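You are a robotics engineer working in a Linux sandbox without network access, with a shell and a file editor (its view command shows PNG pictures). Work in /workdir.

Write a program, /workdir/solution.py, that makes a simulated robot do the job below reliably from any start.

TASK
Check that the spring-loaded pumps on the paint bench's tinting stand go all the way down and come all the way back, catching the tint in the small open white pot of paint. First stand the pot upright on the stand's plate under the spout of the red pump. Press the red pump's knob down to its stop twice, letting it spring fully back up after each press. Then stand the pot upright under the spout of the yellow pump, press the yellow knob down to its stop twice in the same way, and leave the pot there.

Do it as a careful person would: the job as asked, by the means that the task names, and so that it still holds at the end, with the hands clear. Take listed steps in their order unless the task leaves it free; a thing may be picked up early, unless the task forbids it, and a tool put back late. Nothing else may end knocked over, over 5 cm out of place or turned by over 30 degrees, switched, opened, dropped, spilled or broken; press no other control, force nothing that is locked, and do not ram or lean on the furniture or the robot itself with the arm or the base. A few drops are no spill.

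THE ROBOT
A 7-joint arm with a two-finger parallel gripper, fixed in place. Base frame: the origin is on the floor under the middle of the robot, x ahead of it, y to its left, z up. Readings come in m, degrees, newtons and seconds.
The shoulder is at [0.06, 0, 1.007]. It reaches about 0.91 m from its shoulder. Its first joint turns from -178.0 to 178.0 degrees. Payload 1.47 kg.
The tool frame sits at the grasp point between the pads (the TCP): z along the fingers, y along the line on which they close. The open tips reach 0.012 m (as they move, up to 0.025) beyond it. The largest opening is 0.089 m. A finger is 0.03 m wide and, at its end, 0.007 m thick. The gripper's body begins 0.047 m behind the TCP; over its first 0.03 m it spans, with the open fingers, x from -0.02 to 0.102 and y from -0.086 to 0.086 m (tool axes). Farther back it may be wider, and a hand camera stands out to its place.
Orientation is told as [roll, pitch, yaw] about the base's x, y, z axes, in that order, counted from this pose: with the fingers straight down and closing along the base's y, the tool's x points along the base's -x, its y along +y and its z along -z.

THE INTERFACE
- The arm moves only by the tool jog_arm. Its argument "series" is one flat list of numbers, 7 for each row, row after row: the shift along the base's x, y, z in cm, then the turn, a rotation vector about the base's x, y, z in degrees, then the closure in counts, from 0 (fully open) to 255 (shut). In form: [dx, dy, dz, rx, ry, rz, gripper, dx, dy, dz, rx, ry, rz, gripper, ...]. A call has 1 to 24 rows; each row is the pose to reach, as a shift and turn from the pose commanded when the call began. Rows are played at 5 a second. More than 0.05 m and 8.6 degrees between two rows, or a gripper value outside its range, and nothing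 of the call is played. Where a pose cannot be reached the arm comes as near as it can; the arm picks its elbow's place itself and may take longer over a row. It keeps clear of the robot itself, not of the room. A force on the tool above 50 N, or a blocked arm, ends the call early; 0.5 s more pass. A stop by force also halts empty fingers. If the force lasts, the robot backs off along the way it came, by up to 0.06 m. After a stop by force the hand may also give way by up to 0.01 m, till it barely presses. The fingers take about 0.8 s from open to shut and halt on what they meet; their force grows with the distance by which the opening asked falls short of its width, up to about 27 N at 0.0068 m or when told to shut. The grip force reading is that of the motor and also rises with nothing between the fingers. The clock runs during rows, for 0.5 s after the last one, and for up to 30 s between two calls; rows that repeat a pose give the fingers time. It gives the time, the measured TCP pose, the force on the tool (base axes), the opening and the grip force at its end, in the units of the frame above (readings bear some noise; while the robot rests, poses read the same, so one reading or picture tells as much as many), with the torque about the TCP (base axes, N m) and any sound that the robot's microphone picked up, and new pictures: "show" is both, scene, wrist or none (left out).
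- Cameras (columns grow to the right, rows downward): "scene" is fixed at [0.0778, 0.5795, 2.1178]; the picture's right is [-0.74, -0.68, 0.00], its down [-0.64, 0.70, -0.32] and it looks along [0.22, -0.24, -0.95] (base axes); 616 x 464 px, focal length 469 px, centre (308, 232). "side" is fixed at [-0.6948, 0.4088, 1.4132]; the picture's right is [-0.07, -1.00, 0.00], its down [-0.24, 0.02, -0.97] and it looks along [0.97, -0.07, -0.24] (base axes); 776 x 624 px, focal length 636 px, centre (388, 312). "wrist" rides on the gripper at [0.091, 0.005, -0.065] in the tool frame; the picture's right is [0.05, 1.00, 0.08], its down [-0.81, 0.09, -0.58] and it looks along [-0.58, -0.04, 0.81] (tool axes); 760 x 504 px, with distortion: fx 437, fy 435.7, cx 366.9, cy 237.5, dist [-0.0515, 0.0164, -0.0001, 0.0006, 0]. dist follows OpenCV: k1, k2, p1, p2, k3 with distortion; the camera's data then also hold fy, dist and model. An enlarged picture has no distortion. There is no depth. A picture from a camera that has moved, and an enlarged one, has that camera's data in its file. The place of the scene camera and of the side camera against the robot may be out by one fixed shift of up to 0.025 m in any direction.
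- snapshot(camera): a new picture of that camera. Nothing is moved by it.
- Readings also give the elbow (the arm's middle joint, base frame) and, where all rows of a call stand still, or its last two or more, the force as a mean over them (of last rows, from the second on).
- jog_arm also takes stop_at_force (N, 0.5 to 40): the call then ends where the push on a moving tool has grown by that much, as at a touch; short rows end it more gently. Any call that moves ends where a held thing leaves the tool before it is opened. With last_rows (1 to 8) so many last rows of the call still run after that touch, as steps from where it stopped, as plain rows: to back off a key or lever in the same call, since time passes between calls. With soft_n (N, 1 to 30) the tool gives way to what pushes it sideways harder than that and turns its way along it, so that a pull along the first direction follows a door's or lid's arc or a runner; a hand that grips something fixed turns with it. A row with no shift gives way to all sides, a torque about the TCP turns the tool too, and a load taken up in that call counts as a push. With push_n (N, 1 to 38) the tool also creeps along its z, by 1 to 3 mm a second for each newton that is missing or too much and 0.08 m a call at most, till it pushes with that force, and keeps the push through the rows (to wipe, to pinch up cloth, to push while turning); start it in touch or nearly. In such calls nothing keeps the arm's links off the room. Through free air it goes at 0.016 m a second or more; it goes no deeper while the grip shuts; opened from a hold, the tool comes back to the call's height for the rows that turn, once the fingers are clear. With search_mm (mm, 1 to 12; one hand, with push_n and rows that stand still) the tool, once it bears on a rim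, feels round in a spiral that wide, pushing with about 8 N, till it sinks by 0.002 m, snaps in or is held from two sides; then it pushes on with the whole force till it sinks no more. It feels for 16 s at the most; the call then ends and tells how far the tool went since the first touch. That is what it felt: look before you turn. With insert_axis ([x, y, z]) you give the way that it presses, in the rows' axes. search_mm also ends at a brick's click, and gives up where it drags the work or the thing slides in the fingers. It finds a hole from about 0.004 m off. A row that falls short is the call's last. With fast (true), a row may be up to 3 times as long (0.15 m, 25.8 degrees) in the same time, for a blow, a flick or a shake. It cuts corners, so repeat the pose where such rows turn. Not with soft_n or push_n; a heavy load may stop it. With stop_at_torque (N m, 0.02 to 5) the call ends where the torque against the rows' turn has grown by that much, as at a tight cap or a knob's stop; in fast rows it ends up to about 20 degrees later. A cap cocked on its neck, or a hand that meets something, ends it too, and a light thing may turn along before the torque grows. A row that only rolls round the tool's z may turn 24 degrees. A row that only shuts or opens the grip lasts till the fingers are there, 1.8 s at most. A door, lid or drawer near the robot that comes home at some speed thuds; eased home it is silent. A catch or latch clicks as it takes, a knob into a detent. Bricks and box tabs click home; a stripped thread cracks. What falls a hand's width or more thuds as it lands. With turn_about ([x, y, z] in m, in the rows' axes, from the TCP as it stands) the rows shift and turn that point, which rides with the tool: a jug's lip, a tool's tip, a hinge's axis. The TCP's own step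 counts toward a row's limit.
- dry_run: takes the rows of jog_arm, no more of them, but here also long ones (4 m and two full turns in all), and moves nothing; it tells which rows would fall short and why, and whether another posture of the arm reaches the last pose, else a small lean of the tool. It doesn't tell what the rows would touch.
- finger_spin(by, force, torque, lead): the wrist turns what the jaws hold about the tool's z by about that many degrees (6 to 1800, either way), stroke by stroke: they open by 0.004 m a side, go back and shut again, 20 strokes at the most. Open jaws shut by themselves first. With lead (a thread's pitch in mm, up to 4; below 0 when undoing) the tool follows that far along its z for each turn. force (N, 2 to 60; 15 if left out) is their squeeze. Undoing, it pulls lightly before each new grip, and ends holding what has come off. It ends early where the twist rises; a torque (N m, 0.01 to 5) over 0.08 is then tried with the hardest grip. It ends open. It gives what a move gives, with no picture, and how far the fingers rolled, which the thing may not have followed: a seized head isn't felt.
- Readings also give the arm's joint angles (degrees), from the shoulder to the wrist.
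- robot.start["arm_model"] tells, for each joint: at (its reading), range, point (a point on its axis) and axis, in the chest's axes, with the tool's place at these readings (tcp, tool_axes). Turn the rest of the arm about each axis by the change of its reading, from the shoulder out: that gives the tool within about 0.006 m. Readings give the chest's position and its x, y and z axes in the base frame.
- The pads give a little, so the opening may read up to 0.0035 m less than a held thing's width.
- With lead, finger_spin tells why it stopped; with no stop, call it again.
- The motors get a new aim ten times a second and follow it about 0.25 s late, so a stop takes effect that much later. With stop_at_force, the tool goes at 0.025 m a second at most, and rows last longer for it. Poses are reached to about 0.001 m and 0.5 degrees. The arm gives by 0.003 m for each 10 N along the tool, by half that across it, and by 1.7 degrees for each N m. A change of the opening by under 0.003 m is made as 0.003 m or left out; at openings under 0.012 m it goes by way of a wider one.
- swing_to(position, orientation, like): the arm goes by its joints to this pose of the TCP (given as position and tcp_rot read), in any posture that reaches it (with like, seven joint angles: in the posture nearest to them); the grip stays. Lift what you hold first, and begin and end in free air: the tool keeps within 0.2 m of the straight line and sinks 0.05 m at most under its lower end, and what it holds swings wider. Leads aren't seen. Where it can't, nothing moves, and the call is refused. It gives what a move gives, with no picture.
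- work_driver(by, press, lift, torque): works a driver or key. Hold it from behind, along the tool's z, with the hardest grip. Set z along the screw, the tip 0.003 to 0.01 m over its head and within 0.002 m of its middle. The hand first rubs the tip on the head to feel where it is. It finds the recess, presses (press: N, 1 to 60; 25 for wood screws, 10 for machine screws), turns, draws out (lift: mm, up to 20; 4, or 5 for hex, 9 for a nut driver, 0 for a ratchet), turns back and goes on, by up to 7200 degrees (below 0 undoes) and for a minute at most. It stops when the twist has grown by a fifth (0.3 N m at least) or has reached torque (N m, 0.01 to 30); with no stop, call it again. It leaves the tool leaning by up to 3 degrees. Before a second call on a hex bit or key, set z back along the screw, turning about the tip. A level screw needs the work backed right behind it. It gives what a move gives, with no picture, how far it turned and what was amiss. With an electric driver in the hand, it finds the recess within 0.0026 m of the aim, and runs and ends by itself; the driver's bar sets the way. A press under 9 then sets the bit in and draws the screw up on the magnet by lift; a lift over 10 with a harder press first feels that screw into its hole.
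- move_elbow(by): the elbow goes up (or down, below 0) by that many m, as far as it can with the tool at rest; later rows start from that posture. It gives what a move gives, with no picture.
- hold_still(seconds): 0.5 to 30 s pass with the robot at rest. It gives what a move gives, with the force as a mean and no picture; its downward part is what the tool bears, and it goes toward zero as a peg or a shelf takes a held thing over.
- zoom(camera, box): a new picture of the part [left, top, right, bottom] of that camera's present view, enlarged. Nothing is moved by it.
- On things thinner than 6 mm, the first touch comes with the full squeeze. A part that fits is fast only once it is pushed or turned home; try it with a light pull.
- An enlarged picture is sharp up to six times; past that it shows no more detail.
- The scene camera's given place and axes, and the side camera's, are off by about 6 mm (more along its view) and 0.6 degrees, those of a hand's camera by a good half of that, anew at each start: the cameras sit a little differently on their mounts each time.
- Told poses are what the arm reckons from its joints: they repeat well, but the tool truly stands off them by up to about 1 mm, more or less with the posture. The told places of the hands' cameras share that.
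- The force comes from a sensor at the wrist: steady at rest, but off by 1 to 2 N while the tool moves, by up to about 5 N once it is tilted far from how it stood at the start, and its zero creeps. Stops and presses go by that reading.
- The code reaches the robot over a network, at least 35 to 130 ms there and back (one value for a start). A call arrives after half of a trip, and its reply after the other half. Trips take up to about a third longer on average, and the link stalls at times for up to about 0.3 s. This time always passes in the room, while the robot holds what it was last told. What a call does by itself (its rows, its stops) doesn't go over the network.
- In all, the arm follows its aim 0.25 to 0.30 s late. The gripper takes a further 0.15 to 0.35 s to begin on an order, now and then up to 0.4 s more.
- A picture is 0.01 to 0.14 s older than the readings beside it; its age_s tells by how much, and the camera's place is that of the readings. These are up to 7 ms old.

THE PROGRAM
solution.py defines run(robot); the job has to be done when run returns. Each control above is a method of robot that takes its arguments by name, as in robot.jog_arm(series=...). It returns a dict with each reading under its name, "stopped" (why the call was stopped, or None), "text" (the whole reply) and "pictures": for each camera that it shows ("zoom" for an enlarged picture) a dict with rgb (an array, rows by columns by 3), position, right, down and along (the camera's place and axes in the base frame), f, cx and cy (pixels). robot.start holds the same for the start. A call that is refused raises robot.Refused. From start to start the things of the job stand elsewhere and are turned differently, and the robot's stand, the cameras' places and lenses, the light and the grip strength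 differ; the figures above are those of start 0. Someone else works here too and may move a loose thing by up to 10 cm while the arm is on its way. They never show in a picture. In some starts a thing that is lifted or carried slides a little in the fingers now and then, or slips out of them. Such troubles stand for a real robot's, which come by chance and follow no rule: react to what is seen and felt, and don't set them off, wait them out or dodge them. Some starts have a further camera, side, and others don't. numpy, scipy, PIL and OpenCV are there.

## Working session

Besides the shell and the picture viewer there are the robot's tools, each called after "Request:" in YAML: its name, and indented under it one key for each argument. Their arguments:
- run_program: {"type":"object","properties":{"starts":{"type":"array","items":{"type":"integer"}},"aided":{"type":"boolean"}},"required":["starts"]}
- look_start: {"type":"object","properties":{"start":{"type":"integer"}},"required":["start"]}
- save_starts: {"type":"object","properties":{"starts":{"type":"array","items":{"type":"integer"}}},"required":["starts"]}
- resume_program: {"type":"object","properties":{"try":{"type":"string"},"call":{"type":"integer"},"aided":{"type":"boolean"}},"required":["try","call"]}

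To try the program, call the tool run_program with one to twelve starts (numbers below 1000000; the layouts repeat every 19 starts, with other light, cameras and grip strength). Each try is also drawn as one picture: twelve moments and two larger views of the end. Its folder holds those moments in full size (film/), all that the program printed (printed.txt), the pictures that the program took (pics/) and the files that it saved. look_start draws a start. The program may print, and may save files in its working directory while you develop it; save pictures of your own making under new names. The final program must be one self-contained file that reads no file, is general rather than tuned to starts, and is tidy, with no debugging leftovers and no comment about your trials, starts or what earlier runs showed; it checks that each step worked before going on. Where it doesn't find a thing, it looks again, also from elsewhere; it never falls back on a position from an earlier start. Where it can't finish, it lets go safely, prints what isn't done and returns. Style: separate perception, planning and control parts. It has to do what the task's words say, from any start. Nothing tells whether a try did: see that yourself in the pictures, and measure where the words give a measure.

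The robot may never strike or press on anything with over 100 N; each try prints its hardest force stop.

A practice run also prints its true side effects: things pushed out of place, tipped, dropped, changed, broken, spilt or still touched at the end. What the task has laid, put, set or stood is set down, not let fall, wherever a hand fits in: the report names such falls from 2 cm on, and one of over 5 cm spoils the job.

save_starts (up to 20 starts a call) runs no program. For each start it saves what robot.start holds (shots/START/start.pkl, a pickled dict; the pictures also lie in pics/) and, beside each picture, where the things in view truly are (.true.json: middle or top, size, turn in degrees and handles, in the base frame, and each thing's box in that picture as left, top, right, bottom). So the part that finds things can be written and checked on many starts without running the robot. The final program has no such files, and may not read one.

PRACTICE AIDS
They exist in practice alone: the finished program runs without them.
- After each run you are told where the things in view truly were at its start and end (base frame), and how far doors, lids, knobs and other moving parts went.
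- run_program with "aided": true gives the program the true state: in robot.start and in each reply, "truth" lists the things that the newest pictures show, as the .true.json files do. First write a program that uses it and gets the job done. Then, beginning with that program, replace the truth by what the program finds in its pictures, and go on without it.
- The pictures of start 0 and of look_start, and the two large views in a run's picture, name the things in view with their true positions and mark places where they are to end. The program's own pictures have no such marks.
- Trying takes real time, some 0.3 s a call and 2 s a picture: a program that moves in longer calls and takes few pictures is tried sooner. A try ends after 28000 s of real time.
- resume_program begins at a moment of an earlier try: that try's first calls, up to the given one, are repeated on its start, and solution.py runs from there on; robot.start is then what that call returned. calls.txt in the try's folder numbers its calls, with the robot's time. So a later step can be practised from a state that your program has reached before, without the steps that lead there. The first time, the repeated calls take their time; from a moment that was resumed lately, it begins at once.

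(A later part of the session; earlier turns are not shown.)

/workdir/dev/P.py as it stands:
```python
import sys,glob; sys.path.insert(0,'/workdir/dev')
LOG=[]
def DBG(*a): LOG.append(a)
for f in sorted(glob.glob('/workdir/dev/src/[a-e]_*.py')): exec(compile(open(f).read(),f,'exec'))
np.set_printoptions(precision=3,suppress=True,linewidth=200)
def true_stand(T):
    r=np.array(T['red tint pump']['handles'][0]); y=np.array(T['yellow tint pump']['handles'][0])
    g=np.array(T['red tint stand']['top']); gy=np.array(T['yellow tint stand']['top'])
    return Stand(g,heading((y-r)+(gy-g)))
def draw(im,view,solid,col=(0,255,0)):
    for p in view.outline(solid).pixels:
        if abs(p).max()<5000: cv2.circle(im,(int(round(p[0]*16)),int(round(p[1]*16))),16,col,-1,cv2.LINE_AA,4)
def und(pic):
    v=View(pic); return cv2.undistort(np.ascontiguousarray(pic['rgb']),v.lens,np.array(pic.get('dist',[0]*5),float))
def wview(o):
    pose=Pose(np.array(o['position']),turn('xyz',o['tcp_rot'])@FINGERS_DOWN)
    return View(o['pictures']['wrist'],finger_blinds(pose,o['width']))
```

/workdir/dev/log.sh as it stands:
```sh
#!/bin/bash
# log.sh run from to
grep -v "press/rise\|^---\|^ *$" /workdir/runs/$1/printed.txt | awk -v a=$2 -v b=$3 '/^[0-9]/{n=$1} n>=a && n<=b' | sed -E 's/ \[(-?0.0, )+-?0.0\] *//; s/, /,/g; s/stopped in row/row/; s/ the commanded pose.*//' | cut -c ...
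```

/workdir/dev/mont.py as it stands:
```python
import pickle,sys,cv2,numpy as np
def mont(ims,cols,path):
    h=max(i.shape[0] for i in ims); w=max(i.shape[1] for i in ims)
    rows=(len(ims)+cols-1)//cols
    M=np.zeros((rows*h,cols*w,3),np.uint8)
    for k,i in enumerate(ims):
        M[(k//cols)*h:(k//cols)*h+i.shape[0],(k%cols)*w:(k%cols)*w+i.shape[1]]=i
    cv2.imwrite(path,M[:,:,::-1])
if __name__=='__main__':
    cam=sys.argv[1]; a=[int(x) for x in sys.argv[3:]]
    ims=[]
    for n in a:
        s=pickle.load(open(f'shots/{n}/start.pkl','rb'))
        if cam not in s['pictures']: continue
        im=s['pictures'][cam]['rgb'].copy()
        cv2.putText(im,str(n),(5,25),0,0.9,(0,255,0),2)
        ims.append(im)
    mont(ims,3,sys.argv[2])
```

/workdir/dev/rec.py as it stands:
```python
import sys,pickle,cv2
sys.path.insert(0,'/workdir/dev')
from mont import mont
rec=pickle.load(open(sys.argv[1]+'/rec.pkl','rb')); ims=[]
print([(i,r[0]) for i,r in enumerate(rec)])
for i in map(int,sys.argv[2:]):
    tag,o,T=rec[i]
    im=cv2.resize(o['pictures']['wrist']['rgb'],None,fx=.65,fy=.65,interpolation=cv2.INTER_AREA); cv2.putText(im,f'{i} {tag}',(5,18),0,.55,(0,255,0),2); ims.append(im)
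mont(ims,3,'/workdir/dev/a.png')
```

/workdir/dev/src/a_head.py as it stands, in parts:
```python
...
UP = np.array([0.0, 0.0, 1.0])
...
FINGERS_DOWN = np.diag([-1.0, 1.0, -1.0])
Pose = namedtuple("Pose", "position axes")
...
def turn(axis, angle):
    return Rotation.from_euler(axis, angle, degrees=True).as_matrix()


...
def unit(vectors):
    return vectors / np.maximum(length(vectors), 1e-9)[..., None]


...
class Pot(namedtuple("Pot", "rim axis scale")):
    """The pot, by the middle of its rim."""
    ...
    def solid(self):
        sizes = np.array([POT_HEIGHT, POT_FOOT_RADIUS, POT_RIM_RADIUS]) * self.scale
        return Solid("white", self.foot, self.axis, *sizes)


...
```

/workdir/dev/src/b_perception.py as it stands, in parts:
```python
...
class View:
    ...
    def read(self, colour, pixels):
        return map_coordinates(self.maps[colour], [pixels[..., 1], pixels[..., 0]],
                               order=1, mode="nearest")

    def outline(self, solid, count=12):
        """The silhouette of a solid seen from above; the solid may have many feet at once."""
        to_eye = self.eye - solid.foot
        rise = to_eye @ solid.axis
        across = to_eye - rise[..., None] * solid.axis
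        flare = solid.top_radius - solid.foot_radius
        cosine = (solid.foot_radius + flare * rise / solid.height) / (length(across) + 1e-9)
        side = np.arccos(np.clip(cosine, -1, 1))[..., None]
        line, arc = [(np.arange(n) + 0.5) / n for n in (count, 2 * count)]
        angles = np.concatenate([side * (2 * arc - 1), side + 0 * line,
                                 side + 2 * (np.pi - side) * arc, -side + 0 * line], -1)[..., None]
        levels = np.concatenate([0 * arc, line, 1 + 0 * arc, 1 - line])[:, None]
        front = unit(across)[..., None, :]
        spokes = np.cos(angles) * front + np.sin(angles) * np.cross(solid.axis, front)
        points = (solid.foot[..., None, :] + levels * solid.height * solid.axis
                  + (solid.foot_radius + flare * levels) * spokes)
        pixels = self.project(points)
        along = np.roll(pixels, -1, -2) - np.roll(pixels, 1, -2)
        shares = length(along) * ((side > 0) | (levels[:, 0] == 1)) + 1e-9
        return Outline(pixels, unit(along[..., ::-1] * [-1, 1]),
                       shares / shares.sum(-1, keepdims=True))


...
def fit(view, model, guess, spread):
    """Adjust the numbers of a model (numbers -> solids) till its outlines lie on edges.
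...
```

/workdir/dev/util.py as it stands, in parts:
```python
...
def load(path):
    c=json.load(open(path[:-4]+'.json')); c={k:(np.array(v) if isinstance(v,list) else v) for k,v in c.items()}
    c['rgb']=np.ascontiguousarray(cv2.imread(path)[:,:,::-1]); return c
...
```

```bash
cd /workdir; dev/log.sh 011_start5 18 125 200 | head -120; python dev/rec.py runs/012_start9 0 1 2 3 4 5
```

```text
18 search_pot/look/rise 38.1 [0.3748,-0.0699,1.1317] F [0.02,0.11,0.07] T [-0.01,0.01,0.0] w 0.0361 q [38,-45,-22,127,-35,90,-106] pot [0.588,-0.065,0.923] 0
   # pot [ 0.587  -0.0668  0.968 ] 0.122 0.998 -0.001 0.5460399 0.949
   # pot [ 0.5862 -0.0663  0.9679] 1.144 0.998 -0.001 0.54827404 0.95
20 close_in/go_to/move 41.4 [0.5481,-0.091,1.0087] F [-0.4,-0.1,-0.3] T [0.03,-0.05,0.01] w 0.0361 q [44,-22,-48,135,-54,37,-109] pot [0.588,-0.065,0.923] 0
21 close_in/look/rise 42.8 [0.548,-0.0911,1.0091] F [-0.58,-0.19,-0.08] T [0.04,-0.05,0.03] w 0.0361 q [44,-22,-48,135,-54,37,-109] pot [0.588,-0.065,0.923] 0
   # pot [ 0.5882 -0.0669  0.9678] 0.084 1.0 -0.001 0.56327397 0.899
   # pot [ 0.5879 -0.0667  0.9676] 1.028 1.0 -0.001 0.5625449 0.899
22 stand_pot_under/move_pot/rise 44.4 [0.548,-0.0911,1.0091] F [-0.57,-0.19,-0.07] T [0.03,-0.05,0.02] w 0.0361 q [44,-22,-48,135,-54,37,-109] pot [0.588,-0.065,0.923] 0
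23 stand_pot_under/move_pot/move 49.6 [0.5588,-0.0974,0.9677] F [-0.1,-0.3,-0.1] T [0.05,0.01,0.02] w 0.0361 q [45,-14,-53,136,-55,27,-107] pot [0.588,-0.065,0.923] 0
24 move_pot/grip/rise 51.6 [0.5586,-0.0974,0.9679] F [-0.42,-0.22,0.34] T [-0.09,0.07,0.01] w 0.0097 q [44,-14,-53,137,-56,27,-106] pot [0.586,-0.067,0.923] 0
25 stand_pot_under/move_pot/move 54.1 [0.5595,-0.0975,0.9971] F [-0.2,-0.4,-3.3] T [-0.03,0.07,0.02] w 0.0097 q [47,-19,-52,134,-54,33,-109] pot [0.587,-0.067,0.952] 1
26 stand_pot_under/move_pot/move 62.9 [0.4338,-0.242,0.9975] F [-0.1,0.1,-3.2] T [-0.04,0.12,0.01] w 0.0097 q [24,-37,-47,144,-65,47,-101] pot [0.471,-0.224,0.952] 1
27 stand_pot_under/move_pot/move 70.8 [0.3246,-0.3687,0.9977] F [-0.4,0.2,-3.6] T [-0.08,0.08,0.03] w 0.0097 q [10,-40,-53,142,-69,51,-100] pot [0.366,-0.364,0.952] 1
28 let_go/set_down/move 73.8 [0.3243,-0.3691,0.9831] F [0.2,0.4,-2.7] T [-0.08,0.16,-0.01] w 0.0097 q [11,-40,-55,143,-72,49,-98] pot [0.365,-0.364,0.938] 1STOP row 12: the force on the tool changed b
29 let_go/set_down/rise 75.2 [0.3243,-0.3692,0.983] F [0.16,0.58,-1.39] T [-0.13,0.11,-0.01] w 0.0097 q [11,-40,-55,143,-72,49,-98] pot [0.366,-0.364,0.938] 1
30 let_go/set_down/rise 76.7 [0.3243,-0.3692,0.983] F [-0.09,0.68,1.82] T [-0.14,0.13,0.0] w 0.0097 q [11,-40,-55,143,-72,49,-98] pot [0.366,-0.364,0.938] 1
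31 let_go/grip/rise 79.1 [0.3241,-0.369,0.983] F [0.0,0.64,-0.86] T [-0.09,-0.01,0.0] w 0.0363 q [11,-40,-55,143,-72,49,-98] pot [0.365,-0.364,0.938] 0
32 move_pot/let_go/move 82.2 [0.3207,-0.3574,1.0238] F [-0.2,0.2,-0.4] T [-0.04,-0.02,0.01] w 0.0363 q [9,-44,-48,142,-66,56,-102] pot [0.365,-0.364,0.938] 0
34 search_pot/go_to/move 85.1 [0.2969,-0.2205,1.1459] F [-0.2,-0.1,-0.1] T [0.01,-0.02,0.02] w 0.0363 q [12,-46,-24,124,-36,93,-105] pot [0.365,-0.364,0.938] 0
35 search_pot/look/rise 86.5 [0.2968,-0.2208,1.1457] F [-0.13,-0.06,-0.08] T [0.01,-0.02,0.02] w 0.0363 q [12,-46,-24,124,-36,93,-105] pot [0.365,-0.364,0.938] 0
   # pot [ 0.3637 -0.3659  0.9836] 0.05 1.0 -0.0 0.6766375 1.0
   # pot [ 0.3631 -0.3637  0.9836] 2.207 1.0 -0.0 0.6718145 1.0
37 inspect/go_to/move 90.2 [0.3676,-0.2109,1.27] F [-0.3,0.2,-0.6] T [-0.04,-0.05,0.01] w 0.0363 q [0,-43,-11,118,-34,72,-49] pot [0.365,-0.364,0.938] 0
38 inspect/look/rise 91.7 [0.3674,-0.2109,1.2699] F [-0.36,0.19,-0.55] T [-0.05,-0.05,0.0] w 0.0363 q [0,-43,-11,118,-34,72,-50] pot [0.365,-0.364,0.938] 0
   # pot [ 0.3625 -0.3671  0.9836] 0.071 0.999 -0.0 0.60668623 1.0
   # pot [ 0.3631 -0.3653  0.9843] 1.699 1.002 0.0 0.60864323 1.0
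   # knob [ 0.3639 -0.3624  0.8951  0.0008] 0.922
39 work_pump/grip/rise 93.8 [0.3675,-0.2109,1.2699] F [-0.35,0.2,-0.53] T [-0.04,-0.05,0.0] w 0.0 q [0,-43,-11,118,-34,72,-50] pot [0.365,-0.364,0.938] 0
41 work_pump/go_to/move 98.3 [0.4661,-0.4908,1.2589] F [-0.1,0.2,0.3] T [-0.01,0.03,0.0] w 0.0 q [-39,35,-34,27,24,96,-5] pot [0.365,-0.364,0.938] 0
42 do/work_pump/brace 99.5 [0.4656,-0.4911,1.2591] F [0.2,0.1,0.0] T [0.02,0.03,-0.01] w 0.0 q [-36,36,-45,27,32,97,-7] pot [0.365,-0.364,0.938] 0
43 do/work_pump/brace 102.0 [0.4657,-0.4914,1.2597] F [-0.2,0.3,0.1] T [-0.01,-0.01,-0.01] w 0.0 q [-38,39,-51,23,40,100,-7] pot [0.365,-0.364,0.938] 0
44 do/work_pump/brace 102.9 [0.4658,-0.4914,1.2596] F [-0.3,0.2,0.2] T [0.0,-0.02,0.0] w 0.0 q [-38,39,-51,23,40,100,-7] pot [0.365,-0.364,0.938] 0
45 do/work_pump/brace 103.8 [0.4658,-0.4914,1.2596] F [-0.2,0.3,0.2] T [-0.01,-0.01,0.0] w 0.0 q [-38,39,-51,23,40,100,-7] pot [0.365,-0.364,0.938] 0
46 do/work_pump/brace 104.8 [0.4658,-0.4913,1.2596] F [-0.3,0.3,0.2] T [-0.01,-0.02,0.0] w 0.0 q [-38,39,-51,23,40,100,-7] pot [0.365,-0.364,0.938] 0
47 do/work_pump/brace 105.7 [0.4658,-0.4914,1.2596] F [-0.2,0.3,0.2] T [-0.01,-0.01,0.0] w 0.0 q [-38,39,-51,23,40,100,-7] pot [0.365,-0.364,0.938] 0
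48 do/work_pump/brace 106.7 [0.4658,-0.4914,1.2596] F [-0.3,0.3,0.3] T [0.0,-0.02,0.0] w 0.0 q [-38,39,-51,23,40,100,-7] pot [0.365,-0.364,0.938] 0
49 do/work_pump/brace 107.6 [0.4658,-0.4914,1.2596] F [-0.3,0.3,0.3] T [-0.01,-0.02,0.0] w 0.0 q [-38,39,-51,23,40,100,-7] pot [0.365,-0.364,0.938] 0
50 do/work_pump/brace 108.5 [0.4658,-0.4914,1.2596] F [-0.3,0.4,0.3] T [-0.01,-0.02,0.0] w 0.0 q [-38,39,-51,23,40,100,-7] pot [0.365,-0.364,0.938] 0
51 do/work_pump/brace 109.5 [0.4658,-0.4914,1.2596] F [-0.2,0.1,0.2] T [0.01,-0.01,0.0] w 0.0 q [-38,39,-51,23,40,100,-7] pot [0.365,-0.364,0.938] 0
52 do/work_pump/brace 110.4 [0.4658,-0.4914,1.2596] F [-0.2,0.2,0.2] T [0.0,-0.01,0.0] w 0.0 q [-38,39,-51,23,40,100,-7] pot [0.365,-0.364,0.938] 0
53 do/work_pump/brace 111.3 [0.4658,-0.4914,1.2596] F [-0.3,0.3,0.2] T [-0.01,-0.02,0.0] w 0.0 q [-38,39,-51,23,40,100,-7] pot [0.365,-0.364,0.938] 0
54 do/work_pump/move 113.4 [0.466,-0.4918,1.2378] F [-0.1,0.5,-0.1] T [-0.05,0.0,-0.02] w 0.0 q [-21,31,-58,46,34,89,-12] pot [0.365,-0.364,0.938] 0
   # press [1237.7 1235.2 1233.3 1230.7 1229.1 1227.8 1226.  1223.5 1221.5 1219.5 1218.1 1218. ] [ 0.    0.1   0.12  1.32  2.82  3.99  5.75  8.29 10.64 12.78 15.05 20.38] True
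68 do/work_pump/move 137.0 [0.4669,-0.4911,1.2593] F [0.1,0.0,0.1] T [0.02,0.02,-0.02] w 0.0 q [-35,37,-51,27,38,98,-8] pot [0.365,-0.364,0.938] 0
69 do/work_pump/unbrace 138.5 [0.4666,-0.491,1.2598] F [-0.3,-0.1,0.2] T [0.04,-0.01,0.0] w 0.0 q [-35,37,-51,27,38,98,-8] pot [0.365,-0.364,0.938] 0
71 inspect/go_to/move 143.0 [0.3673,-0.2112,1.2693] F [0.2,0.1,-0.4] T [-0.01,0.01,-0.03] w 0.0 q [21,-48,-20,116,-48,82,-39] pot [0.365,-0.364,0.938] 0
72 inspect/look/rise 144.4 [0.3674,-0.2114,1.269] F [0.06,0.08,-0.31] T [0.0,0.0,-0.02] w 0.0 q [21,-48,-20,116,-48,82,-39] pot [0.365,-0.364,0.938] 0
   # pot [ 0.3632 -0.3674  0.9835] 0.077 0.999 -0.0 0.59483504 1.0
   # pot [ 0.3637 -0.3655  0.9843] 1.703 1.002 0.0 0.5933856 1.0
   # knob [ 0.3642 -0.3627  0.8951  0.0008] 0.914
73 work_pump/grip/rise 146.0 [0.3674,-0.2113,1.269] F [0.07,0.07,-0.32] T [0.0,0.01,-0.02] w 0.0 q [21,-48,-20,116,-48,82,-39] pot [0.365,-0.364,0.938] 0
75 work_pump/go_to/move 150.5 [0.4658,-0.4915,1.26] F [-0.5,0.2,-0.4] T [-0.03,-0.04,0.0] w 0.0 q [-31,37,-57,31,41,97,-9] pot [0.365,-0.364,0.938] 0
76 do/work_pump/brace 151.9 [0.4659,-0.4911,1.2602] F [-0.2,0.2,-0.2] T [-0.02,-0.02,-0.01] w 0.0 q [-31,37,-57,31,41,97,-10] pot [0.365,-0.364,0.938] 0
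77 do/work_pump/brace 154.0 [0.4665,-0.4911,1.2602] F [0.4,1.1,0.6] T [-0.05,0.07,-0.04] w 0.0 q [-31,47,-99,26,81,107,-13] pot [0.365,-0.364,0.938] 0
78 do/work_pump/move 156.0 [0.4657,-0.491,1.2367] F [0.1,0.2,0.0] T [-0.01,0.03,-0.02] w 0.0 q [-18,50,-105,44,78,105,-20] pot [0.365,-0.364,0.938] 0
   # press [1236.9 1234.8 1232.1 1229.9 1228.3 1226.9 1224.1 1222.  1219.8 1217.4 1217.4] [ 0.    0.05 -0.16  1.16  2.79  4.8   7.17  9.39 11.97 14.67 21.12] True
91 do/work_pump/move 177.8 [0.465,-0.4916,1.2593] F [-1.1,-0.4,-0.1] T [0.04,-0.11,0.03] w 0.0 q [-32,46,-96,25,79,107,-13] pot [0.365,-0.364,0.938] 0
92 do/work_pump/unbrace 179.5 [0.4654,-0.4904,1.2592] F [-0.2,0.4,-0.1] T [-0.04,-0.03,-0.01] w 0.0 q [-33,35,-48,31,34,96,-8] pot [0.365,-0.364,0.938] 0
94 inspect/go_to/move 184.1 [0.3681,-0.2117,1.2692] F [-0.1,0.3,-0.8] T [-0.07,-0.05,-0.03] w 0.0 q [8,-45,-15,117,-40,75,-45] pot [0.365,-0.364,0.938] 0
95 inspect/look/rise 185.5 [0.3678,-0.2117,1.2692] F [0.03,0.39,-0.5] T [-0.05,0.0,-0.04] w 0.0 q [8,-45,-15,117,-40,75,-45] pot [0.365,-0.364,0.938] 0
   # pot [ 0.3631 -0.3671  0.9835] 0.075 0.999 -0.0 0.5868528 1.0
   # pot [ 0.3636 -0.365   0.9843] 1.867 1.002 0.0 0.5896379 1.0
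   # knob [ 0.3642 -0.3627  0.8947  0.0007] 0.907
96 stand_pot_under/grip/rise 187.9 [0.3678,-0.2117,1.2692] F [0.03,0.39,-0.5] T [-0.05,-0.01,-0.04] w 0.0368 q [8,-45,-15,117,-40,75,-45] pot [0.365,-0.364,0.938] 0
98 search_pot/go_to/move 191.4 [0.325,-0.2192,1.1462] F [0.1,0.3,0.1] T [-0.01,0.03,-0.01] w 0.0368 q [23,-45,-29,121,-40,94,-104] pot [0.365,-0.364,0.938] 0
99 search_pot/look/rise 192.8 [0.325,-0.2193,1.1465] F [0.08,0.26,0.05] T [-0.01,0.02,0.0] w 0.0368 q [23,-45,-29,121,-40,94,-104] pot [0.365,-0.364,0.938] 0
   # pot [ 0.364  -0.3662  0.9835] 0.043 1.0 -0.0 0.6399202 1.0
   # pot [ 0.3637 -0.3645  0.9834] 1.678 1.0 -0.0 0.6259134 1.0
101 close_in/go_to/move 195.9 [0.3183,-0.3577,1.025] F [0.3,0.4,-0.2] T [-0.04,0.06,-0.02] w 0.0368 q [16,-50,-51,141,-71,63,-100] pot [0.365,-0.364,0.938] 0
102 close_in/look/rise 197.3 [0.3184,-0.3576,1.0254] F [0.26,0.46,-0.13] T [-0.03,0.05,-0.02] w 0.0368 q [16,-50,-51,141,-71,63,-100] pot [0.365,-0.364,0.938] 0
   # pot [ 0.3634 -0.3655  0.983 ] 0.075 1.0 -0.001 1.0148816 1.0
   # pot [ 0.3633 -0.365   0.9826] 1.255 1.0 -0.001 1.0134773 1.0
103 stand_pot_under/move_pot/rise 198.8 [0.3183,-0.3576,1.0254] F [0.25,0.43,-0.13] T [-0.04,0.05,-0.02] w 0.0368 q [16,-50,-51,141,-71,63,-100] pot [0.365,-0.364,0.938] 0
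104 stand_pot_under/move_pot/move 204.2 [0.3215,-0.3681,0.9827] F [-0.2,0.6,-0.4] T [-0.08,-0.01,0.0] w 0.0368 q [18,-47,-58,143,-77,57,-95] pot [0.365,-0.364,0.938] 0
105 move_pot/grip/rise 206.3 [0.3217,-0.368,0.9831] F [0.52,0.88,0.48] T [-0.09,-0.01,0.01] w 0.0097 q [18,-47,-58,143,-77,57,-95] pot [0.363,-0.364,0.938] 1
106 stand_pot_under/move_pot/move 207.9 [0.3208,-0.3688,0.997] F [-0.1,0.3,-3.4] T [-0.03,0.13,0.01] w 0.0092 q [17,-48,-56,142,-75,59,-97] pot [0.362,-0.364,0.951] 1
107 stand_pot_under/move_pot/move 212.5 [0.2319,-0.3824,0.9981] F [-0.2,1.0,-3.4] T [-0.09,0.11,0.02] w 0.0092 q [3,-56,-52,147,-75,64,-99] pot [0.274,-0.385,0.953] 1
108 stand_pot_under/move_pot/move 217.0 [0.1921,-0.4603,0.997] F [-0.3,0.4,-3.4] T [-0.02,0.09,0.04] w 0.0092 q [7,-50,-62,137,-79,63,-97] pot [0.232,-0.47,0.952] 0
109 let_go/set_down/move 219.8 [0.1919,-0.4602,0.9834] F [0.2,0.6,-2.8] T [-0.01,0.16,0.0] w 0.0092 q [7,-50,-64,138,-81,61,-95] pot [0.232,-0.47,0.938] 0STOP row 11: the force on the tool changed by 
110 let_go/set_down/rise 221.3 [0.1918,-0.4605,0.9834] F [0.12,0.24,-1.25] T [-0.08,0.12,0.01] w 0.0092 q [7,-50,-64,138,-81,61,-95] pot [0.232,-0.47,0.938] 1
111 let_go/set_down/rise 222.7 [0.192,-0.4599,0.9834] F [-0.56,-0.43,2.01] T [-0.09,0.11,0.03] w 0.0092 q [7,-50,-64,138,-81,61,-95] pot [0.233,-0.47,0.938] 0
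112 let_go/grip/rise 225.6 [0.192,-0.4597,0.9833] F [0.12,0.52,-0.64] T [-0.05,0.0,0.01] w 0.0368 q [7,-50,-64,138,-81,61,-95] pot [0.232,-0.469,0.938] 0
113 move_pot/let_go/move 228.6 [0.1932,-0.4483,1.0235] F [0.3,0.8,-0.5] T [-0.12,0.05,-0.02] w 0.0368 q [5,-51,-57,136,-75,66,-99] pot [0.232,-0.469,0.938] 0
115 search_pot/go_to/move 231.5 [0.2151,-0.3104,1.1464] F [-0.3,0.3,-0.3] T [-0.05,-0.03,0.02] w 0.0368 q [6,-47,-32,120,-43,97,-101] pot [0.232,-0.469,0.938] 0
116 search_pot/look/rise 232.9 [0.2152,-0.3106,1.1462] F [-0.22,0.25,-0.37] T [-0.04,-0.02,0.02] w 0.0368 q [6,-47,-32,120,-43,97,-101] pot [0.232,-0.469,0.938] 0
   # pot [ 0.2304 -0.4704  0.9835] 0.046 0.999 -0.0 0.6647325 1.0
   # pot [ 0.2306 -0.4687  0.9834] 1.72 0.999 -0.0 0.6638552 1.0
118 inspect/go_to/move 236.2 [0.2352,-0.3176,1.2699] F [-0.2,0.5,-0.2] T [-0.04,-0.01,-0.03] w 0.0368 q [-1,-58,-25,119,-41,76,-66] pot [0.232,-0.469,0.938] 0
119 inspect/look/rise 237.6 [0.2354,-0.3177,1.2696] F [-0.23,0.4,-0.26] T [-0.02,-0.01,-0.02] w 0.0368 q [-1,-58,-25,119,-41,76,-66] pot [0.232,-0.469,0.938] 0
   # pot [ 0.2295 -0.472   0.9835] 0.073 0.998 -0.0 0.7091539 1.0
   # pot [ 0.2301 -0.4704  0.9843] 1.521 1.001 0.0 0.71159464 1.0
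   # knob [ 0.3624 -0.3605  0.8953  0.001 ] 0.914
120 work_pump/grip/rise 239.9 [0.2354,-0.3177,1.2696] F [-0.24,0.42,-0.27] T [-0.04,-0.02,-0.03] w 0.0 q [-1,-58,-25,119,-41,76,-66] pot [0.232,-0.469,0.938] 0
121 dry work_pump/go_to/can_follow SHORT would fall short: row 1 (row 1: the arm is stretched; short by 0.012 m and 4.0 degrees; no clear posture reaches the last pose from here; it does with the tool
122 dry work_pump/go_to/can_follow SHORT would fall short: row 2 (row 2: the arm is stretched; short by 0.013 m and 3.0 degrees; no clear posture reaches the last pose from here; it does with the tool
123 dry work_pump/go_to/can_follow SHORT would fall short: row 2 (row 2: the arm is stretched; short by 0.012 m and 4.0 degrees; no clear posture reaches the last pose from here; it does with the tool
125 work_pump/go_to/move 245.2 [0.3322,-0.5976,1.2587] F [0.0,0.5,-0.4] T [-0.07,0.0,-0.01] w 0.0 q [-42,35,-58,38,40,89,-11] pot [0.232,-0.469,0.938] 0
[(0, '_run_code/run/_run'), (1, '_run/look/rise'), (2, '_run/look/rise'), (3, 'run/_run/rise'), (4, 'run/_run/rise'), (5, 'run/_run/rise'), (6, 'run/_run/move'), (7, 'run/_run/move'), (8, 'run/_run/move'), (9, 'run/_run/move')]
```

View /workdir/dev/a.png

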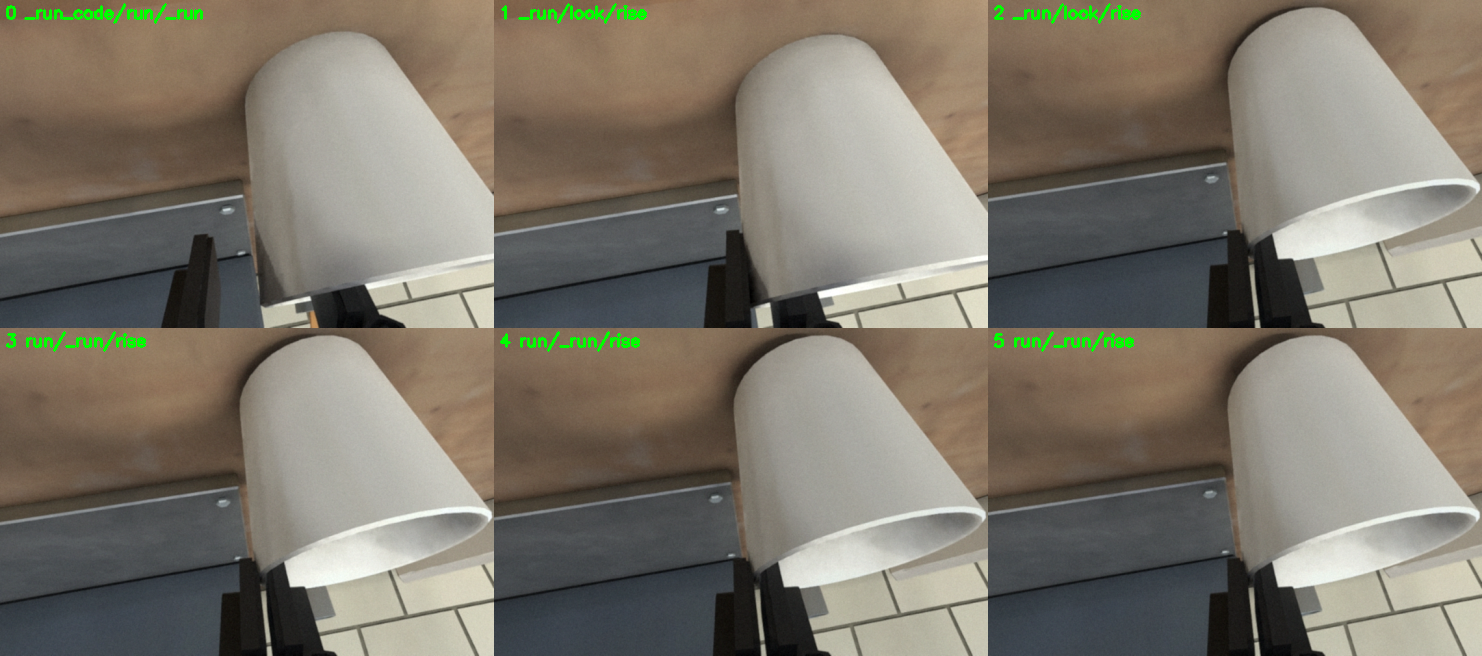

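```bash
cd /workdir; ls runs/011_start9 runs/011_start9/film runs/012_start9 runs/011_start5/film; cat shots/9/pics/*scene*.true.json | head -80
```

```text
runs/011_start5/film:
00_0s.png
01_19s.png
02_37s.png
03_71s.png
04_90s.png
05_109s.png
06_132s.png
07_159s.png
08_188s.png
09_238s.png
10_280s.png
11_320s.png

runs/011_start9:
calls.txt
film
film.png
pics
printed.txt
rec.pkl
solution.py

runs/011_start9/film:
00_0s.png
01_11s.png
02_24s.png
03_39s.png
04_58s.png
05_70s.png
06_88s.png
07_101s.png
08_121s.png
09_137s.png
10_158s.png
11_170s.png

runs/012_start9:
calls.txt
film
film.png
pics
printed.txt
rec.pkl
solution.py
{"time_s": 0.0, "things": [{"name": "tinting pot", "centre": [0.453, -0.121, 0.93], "size": [0.09, 0.088, 0.09], "yaw": 134.0, "tilt": 0, "foot_top_z": [0.885, 0.975], "box": [215, 154, 264, 209]}, {"name": "red tint stand", "top": [0.474, -0.337, 0.9], "size": [0.08, 0.08], "yaw": -136.0}, {"name": "red tint pump", "centre": [0.552, -0.418, 1.19], "handles": [[0.585, -0.453, 1.21]], "moves": "slides", "axis": [0.0, 0.0, -1.0], "now": -0.0, "shut_open": [0.0, 0.013], "box": [311, 238, 438, 279]}, {"name": "yellow tint stand", "top": [0.351, -0.454, 0.9], "size": [0.08, 0.08], "yaw": -136.0}, {"name": "yellow tint pump", "centre": [0.429, -0.536, 1.19], "handles": [[0.461, -0.57, 1.21]], "moves": "slides", "axis": [0.0, 0.0, -1.0], "now": -0.0, "shut_open": [0.0, 0.013], "box": [284, 353, 415, 398]}]}
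```

```bash
cd /workdir; python - <<'E'
import re
p='dev/src/b_perception.py'; s=open(p).read()
s=s.replace('''        """The silhouette of a solid seen from above; the solid may have many feet at once."""''','''        """The silhouette of a solid, which may have many feet at once."""''')
s=s.replace('''        line, arc = [(np.arange(n) + 0.5) / n for n in (count, 2 * count)]
        angles = np.concatenate([side * (2 * arc - 1), side + 0 * line,
                                 side + 2 * (np.pi - side) * arc, -side + 0 * line], -1)[..., None]
''','''        over_top = 2 * (np.pi * (rise > solid.height)[..., None] - side)
        line, arc = [(np.arange(n) + 0.5) / n for n in (count, 2 * count)]
        angles = np.concatenate([side * (2 * arc - 1), side + 0 * line,
                                 side + over_top * arc, -side + 0 * line], -1)[..., None]
''')
open(p,'w').write(s)
E
cat > dev/t_hand.py <<'E'
import sys,pickle,glob
sys.path.insert(0,'/workdir/dev')
from P import *
for d in sorted(glob.glob('/workdir/runs/*/rec.pkl')):
    rec=pickle.load(open(d,'rb'))
    print(d,[(i,r[0][-12:],r[1].get('width')) for i,r in enumerate(rec) if 0.001<r[1].get('width',0)<0.02 and 'wrist' in r[1]['pictures']])
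E
python dev/t_hand.py; cat dev/t_rec.py; cat dev/mont.py
```

```text
/workdir/runs/006_start10/rec.pkl [(6, 'gripped', 0.0088), (7, 'carry', 0.0088), (8, 'over', 0.0088), (19, 'gripped', 0.0084), (20, 'carry', 0.0084), (21, 'over', 0.0084)]
/workdir/runs/006_start3/rec.pkl [(6, 'gripped', 0.0092), (7, 'carry', 0.0092), (8, 'over', 0.0092), (19, 'gripped', 0.0088), (20, 'carry', 0.0088), (21, 'over', 0.0088)]
/workdir/runs/007_start12/rec.pkl [(6, 'gripped', 0.0097), (7, 'carry', 0.0097), (8, 'over', 0.0097), (21, 'gripped', 0.0097), (22, 'carry', 0.0097), (23, 'over', 0.0097)]
/workdir/runs/007_start13/rec.pkl [(6, 'gripped', 0.0091), (7, 'carry', 0.0091), (8, 'over', 0.0091), (21, 'gripped', 0.0091), (22, 'carry', 0.0091), (23, 'over', 0.0091)]
/workdir/runs/008_start13/rec.pkl []
/workdir/runs/009_start13/rec.pkl []
/workdir/runs/010_start1/rec.pkl []
/workdir/runs/010_start12/rec.pkl []
/workdir/runs/011_start11/rec.pkl []
/workdir/runs/011_start14/rec.pkl []
/workdir/runs/011_start15/rec.pkl []
/workdir/runs/011_start16/rec.pkl []
/workdir/runs/011_start17/rec.pkl []
/workdir/runs/011_start2/rec.pkl []
/workdir/runs/011_start4/rec.pkl []
/workdir/runs/011_start5/rec.pkl []
/workdir/runs/011_start6/rec.pkl []
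/workdir/runs/011_start7/rec.pkl []
/workdir/runs/011_start8/rec.pkl []
/workdir/runs/011_start9/rec.pkl []
/workdir/runs/012_start9/rec.pkl [(1, 'un/look/rise', 0.0083), (2, 'un/look/rise', 0.0032), (3, 'un/_run/rise', 0.0032), (4, 'un/_run/rise', 0.0032), (5, 'un/_run/rise', 0.0032), (6, 'un/_run/move', 0.0032), (7, 'un/_run/move', 0.0032), (8, 'un/_run/move', 0.0032), (9, 'un/_run/move', 0.0032)]
/workdir/runs/013_start9/rec.pkl []
from P import *
import pickle,time
from mont import mont
ims=[]
for d in ['006_start3','006_start10','007_start12','007_start13']:
    rec=pickle.load(open(f'/workdir/runs/{d}/rec.pkl','rb')); ts=true_stand(rec[0][2]); print(d)
    vs=[wview(o) for tag,o,T in rec if tag.startswith('survey')]
    t=time.time(); ss=[find_stand(v) for v in vs]; si=[(v,s) for v,s in zip(vs,ss) if s]
    for a in ss: print('  stand',a and (ts.local(a.origin)*1000,round(a.yaw-ts.yaw,1)))
    s=ss[0]
    for p in PUMPS[:2]: print('  spout',spout_offset(si,p)@turn('z',s.yaw)*1000)
    print('  ',[round(l[-1],2) for l in LOG],time.time()-t); LOG.clear()
    for tag,o,T in rec:
        v=wview(o); im=und(o['pictures']['wrist'])
        if tag.startswith('survey'):
            s2=find_stand(v) or s; LOG.clear()
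            for p in PUMPS[:2]: draw(im,v,s2.can(p)); draw(im,v,s2.knob(p)); draw(im,v,Solid('',s2.by_pump(p,0,0,SPOUT_TIP),UP,.11,.004,.004))
            im[v.open==0]//=2; im[v.open==0,2]+=50; ims.append(im)
        if tag in('pot1','pot3','placed','check'):
            c=np.array(T['tinting pot']['centre']); t=time.time()
            p=find_pot(v,s,c,.03 if tag=='pot3' else .35)
            print('  ',tag,None if p is None else (np.round((p.rim-c-UP*.045)*1000,1),round(p.tilt,1),round(p.scale,3)),[(round(float(l[2]),2),round(float(l[3]),2)) for l in LOG],'%.1f'%(time.time()-t),[round(knob_depth(v,s,k)*1000,1) for k in PUMPS[:2]] if tag=='check' else ''); LOG.clear()
            if p is not None: draw(im,v,p.solid())
mont([cv2.resize(i,None,fx=.8,fy=.8,interpolation=cv2.INTER_AREA) for i in ims],3,'a.png')
import pickle,sys,cv2,numpy as np
def mont(ims,cols,path):
    h=max(i.shape[0] for i in ims); w=max(i.shape[1] for i in ims)
    rows=(len(ims)+cols-1)//cols
    M=np.zeros((rows*h,cols*w,3),np.uint8)
    for k,i in enumerate(ims):
        M[(k//cols)*h:(k//cols)*h+i.shape[0],(k%cols)*w:(k%cols)*w+i.shape[1]]=i
    cv2.imwrite(path,M[:,:,::-1])
if __name__=='__main__':
    cam=sys.argv[1]; a=[int(x) for x in sys.argv[3:]]
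    ims=[]
    for n in a:
        s=pickle.load(open(f'shots/{n}/start.pkl','rb'))
        if cam not in s['pictures']: continue
        im=s['pictures'][cam]['rgb'].copy()
        cv2.putText(im,str(n),(5,25),0,0.9,(0,255,0),2)
        ims.append(im)
    mont(ims,3,sys.argv[2])
```

```bash
cd /workdir; cat > dev/t_hand.py <<'E'
import sys,pickle,glob,time
sys.path.insert(0,'/workdir/dev')
from P import *
from mont import mont
def fit_pot(view,pot,spread):
    def pot_of(n): return Pot(n[:3], unit(np.array([*n[3:5], 1])), n[5])
    n,s=fit(view,lambda n:[pot_of(n).solid()],[*pot.rim,*(pot.axis[:2]/pot.axis[2]),pot.scale],spread)
    return s,pot_of(n)
ims=[]
for d in sorted(glob.glob('/workdir/runs/*/rec.pkl')):
    rec=pickle.load(open(d,'rb')); ref=None
    for i,(tag,o,T) in enumerate(rec):
        if not(0.001<o.get('width',0)<0.02 and 'wrist' in o['pictures']): ref=None; continue
        pose=Pose(np.array(o['position']),turn('xyz',o['tcp_rot'])@FINGERS_DOWN); v=wview(o)
        if ref is None:
            p=Pot(np.array(T['tinting pot']['centre'])+.045*UP,UP,1.)
        else: p=Pot(pose.position+pose.axes@ref.rim,pose.axes@ref.axis,1.)
        t=time.time()
        r=[fit_pot(v,p._replace(rim=p.rim-s*UP),[.005,.005,.01,.05,.05,.001]) for s in (0,.01,.02)]
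        t=time.time()-t
        print(d[14:25],i,tag[-8:],' | '.join('%.2f %s %.1f'%(s,np.round((q.foot-p.foot)*1000),q.tilt) for s,q in r),'%.2f'%t)
        s,q=max(r,key=lambda x:x[0])
        if ref is None: ref=Pot(pose.axes.T@(q.rim-pose.position),pose.axes.T@q.axis,1)
        im=und(o['pictures']['wrist']); draw(im,v,q.solid()); im[v.open==0,2]=200; ims.append(cv2.resize(im,None,fx=.5,fy=.5,interpolation=cv2.INTER_AREA))
mont(ims[::2][:16],4,'/workdir/dev/a.png')
E
python dev/t_hand.py
```

```text
006_start10 6 gripped 0.68 [ 4. -1.  1.] 1.2 | 0.68 [ 4. -1.  1.] 1.2 | 0.54 [  8.  -6. -25.] 1.8 0.07
006_start10 7 carry 0.71 [-0. -0. -0.] 1.4 | 0.71 [-0. -0. -1.] 1.5 | 0.53 [  3.  -5. -23.] 1.8 0.06
006_start10 8 over 0.75 [ 0. -0. -1.] 1.4 | 0.74 [ 0. -0. -1.] 1.4 | 0.52 [  3.  -4. -20.] 1.8 0.07
006_start10 19 gripped 0.51 [2. 0. 8.] 1.1 | 0.51 [ 4. -3. -9.] 1.7 | 0.53 [  6.  -6. -21.] 1.3 0.06
006_start10 20 carry 0.71 [-1.  5. 23.] 1.3 | 0.55 [  2.  -4. -14.] 1.9 | 0.53 [  2.  -4. -14.] 1.8 0.06
006_start10 21 over 0.71 [-1.  5. 22.] 1.6 | 0.55 [  2.  -4. -14.] 2.3 | 0.54 [  2.  -5. -15.] 2.2 0.06
006_start3/ 6 gripped 0.83 [1. 2. 2.] 1.3 | 0.92 [0. 2. 1.] 1.4 | 0.87 [0. 2. 1.] 1.3 0.06
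006_start3/ 7 carry 0.94 [-0. -0. -0.] 1.7 | 0.91 [ 1. -1.  1.] 1.3 | 0.40 [  3.  -7. -39.] 1.1 0.06
006_start3/ 8 over 0.97 [-0. -0. -0.] 1.7 | 0.94 [ 1. -0.  1.] 1.3 | 0.94 [ 1. -0.  1.] 1.3 0.06
006_start3/ 19 gripped 0.69 [1. 1. 2.] 0.8 | 0.69 [1. 1. 2.] 0.8 | 0.48 [  4.  -3. -16.] 1.8 0.06
006_start3/ 20 carry 0.85 [-0. -1. -0.] 1.3 | 0.85 [-0. -1. -0.] 1.4 | 0.34 [  0.  -8. -44.] 1.2 0.06
006_start3/ 21 over 0.85 [ 0. -0.  0.] 1.3 | 0.85 [ 0. -0.  0.] 1.2 | 0.85 [ 0. -0. -0.] 1.3 0.06
007_start12 6 gripped 0.96 [-9. -0.  3.] 1.5 | 0.97 [-9. -0.  3.] 1.6 | 0.56 [ -6.   5. -23.] 1.3 0.06
007_start12 7 carry 0.97 [-0. -0.  0.] 2.0 | 0.97 [-0.  0.  0.] 2.2 | 0.63 [  3.   4. -20.] 2.3 0.06
007_start12 8 over 0.97 [ 0.  0. -0.] 1.7 | 0.97 [ 0.  0. -0.] 1.8 | 0.76 [ 1.  2. -6.] 2.2 0.06
007_start12 21 gripped 0.88 [-9.  2.  2.] 1.6 | 0.89 [-9.  2.  2.] 1.7 | 0.72 [-8.  3. -5.] 1.6 0.06
007_start12 22 carry 0.94 [-0. -0. -0.] 2.1 | 0.94 [-0. -0. -0.] 2.2 | 0.77 [ 2.  1. -8.] 2.4 0.06
007_start12 23 over 0.94 [-0. -0.  0.] 2.4 | 0.94 [-0. -0.  0.] 2.5 | 0.77 [ 2.  1. -7.] 2.6 0.06
007_start13 6 gripped 0.76 [-8.  1.  4.] 2.3 | 0.87 [-2.  1. -2.] 0.1 | 0.88 [-2.  1. -2.] 0.1 0.06
007_start13 7 carry 0.90 [-1.  1.  2.] 1.3 | 0.90 [-0.  0.  2.] 1.3 | 0.52 [  3.  -3. -15.] 1.4 0.06
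007_start13 8 over 1.00 [-0.  0.  1.] 1.1 | 1.00 [-0.  0.  1.] 1.2 | 0.52 [  3.  -4. -17.] 1.5 0.06
007_start13 21 gripped 0.97 [-1.  1. -0.] 1.3 | 0.97 [-1.  1. -0.] 1.4 | 0.50 [  2.  -2. -16.] 1.7 0.06
007_start13 22 carry 1.00 [-0.  0. -0.] 1.2 | 1.00 [-0.  0. -0.] 1.3 | 0.50 [  2.  -4. -17.] 1.9 0.06
007_start13 23 over 1.00 [ 0. -0. -0.] 1.4 | 1.00 [ 0. -0. -0.] 1.4 | 0.53 [  2.  -4. -14.] 1.9 0.06
012_start9/ 1 ook/rise 0.91 [ 3. -0.  1.] 1.0 | 0.93 [ 3. -0.  1.] 1.1 | 0.52 [  7.  -2. -20.] 1.4 0.06
012_start9/ 2 ook/rise 0.73 [-2.  3.  4.] 1.0 | 1.00 [  3.   0. -20.] 1.3 | 1.00 [  3.   0. -20.] 1.3 0.06
012_start9/ 3 run/rise 0.74 [-2.  3.  3.] 0.9 | 1.00 [  3.   0. -20.] 1.2 | 1.00 [  3.   0. -20.] 1.3 0.06
012_start9/ 4 run/rise 0.74 [-2.  3.  2.] 1.0 | 1.00 [  3.   0. -20.] 1.3 | 1.00 [  3.   0. -20.] 1.3 0.06
012_start9/ 5 run/rise 0.75 [-2.  3.  2.] 1.0 | 1.00 [  3.   0. -19.] 1.3 | 1.00 [  3.   0. -19.] 1.3 0.06
012_start9/ 6 run/move 0.75 [-2.  3.  1.] 1.1 | 1.00 [  2.   0. -20.] 1.3 | 1.00 [  2.   0. -20.] 1.3 0.06
012_start9/ 7 run/move 0.73 [-2.  3.  2.] 1.0 | 0.94 [  3.  -0. -20.] 1.3 | 0.94 [  3.  -0. -20.] 1.3 0.06
012_start9/ 8 run/move 0.70 [-2.  3.  2.] 1.0 | 0.94 [  3.  -0. -20.] 1.4 | 0.94 [  3.  -0. -20.] 1.4 0.06
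012_start9/ 9 run/move 0.70 [-2.  2.  2.] 1.1 | 0.95 [  3.  -0. -20.] 1.4 | 0.95 [  3.  -0. -20.] 1.4 0.06
```

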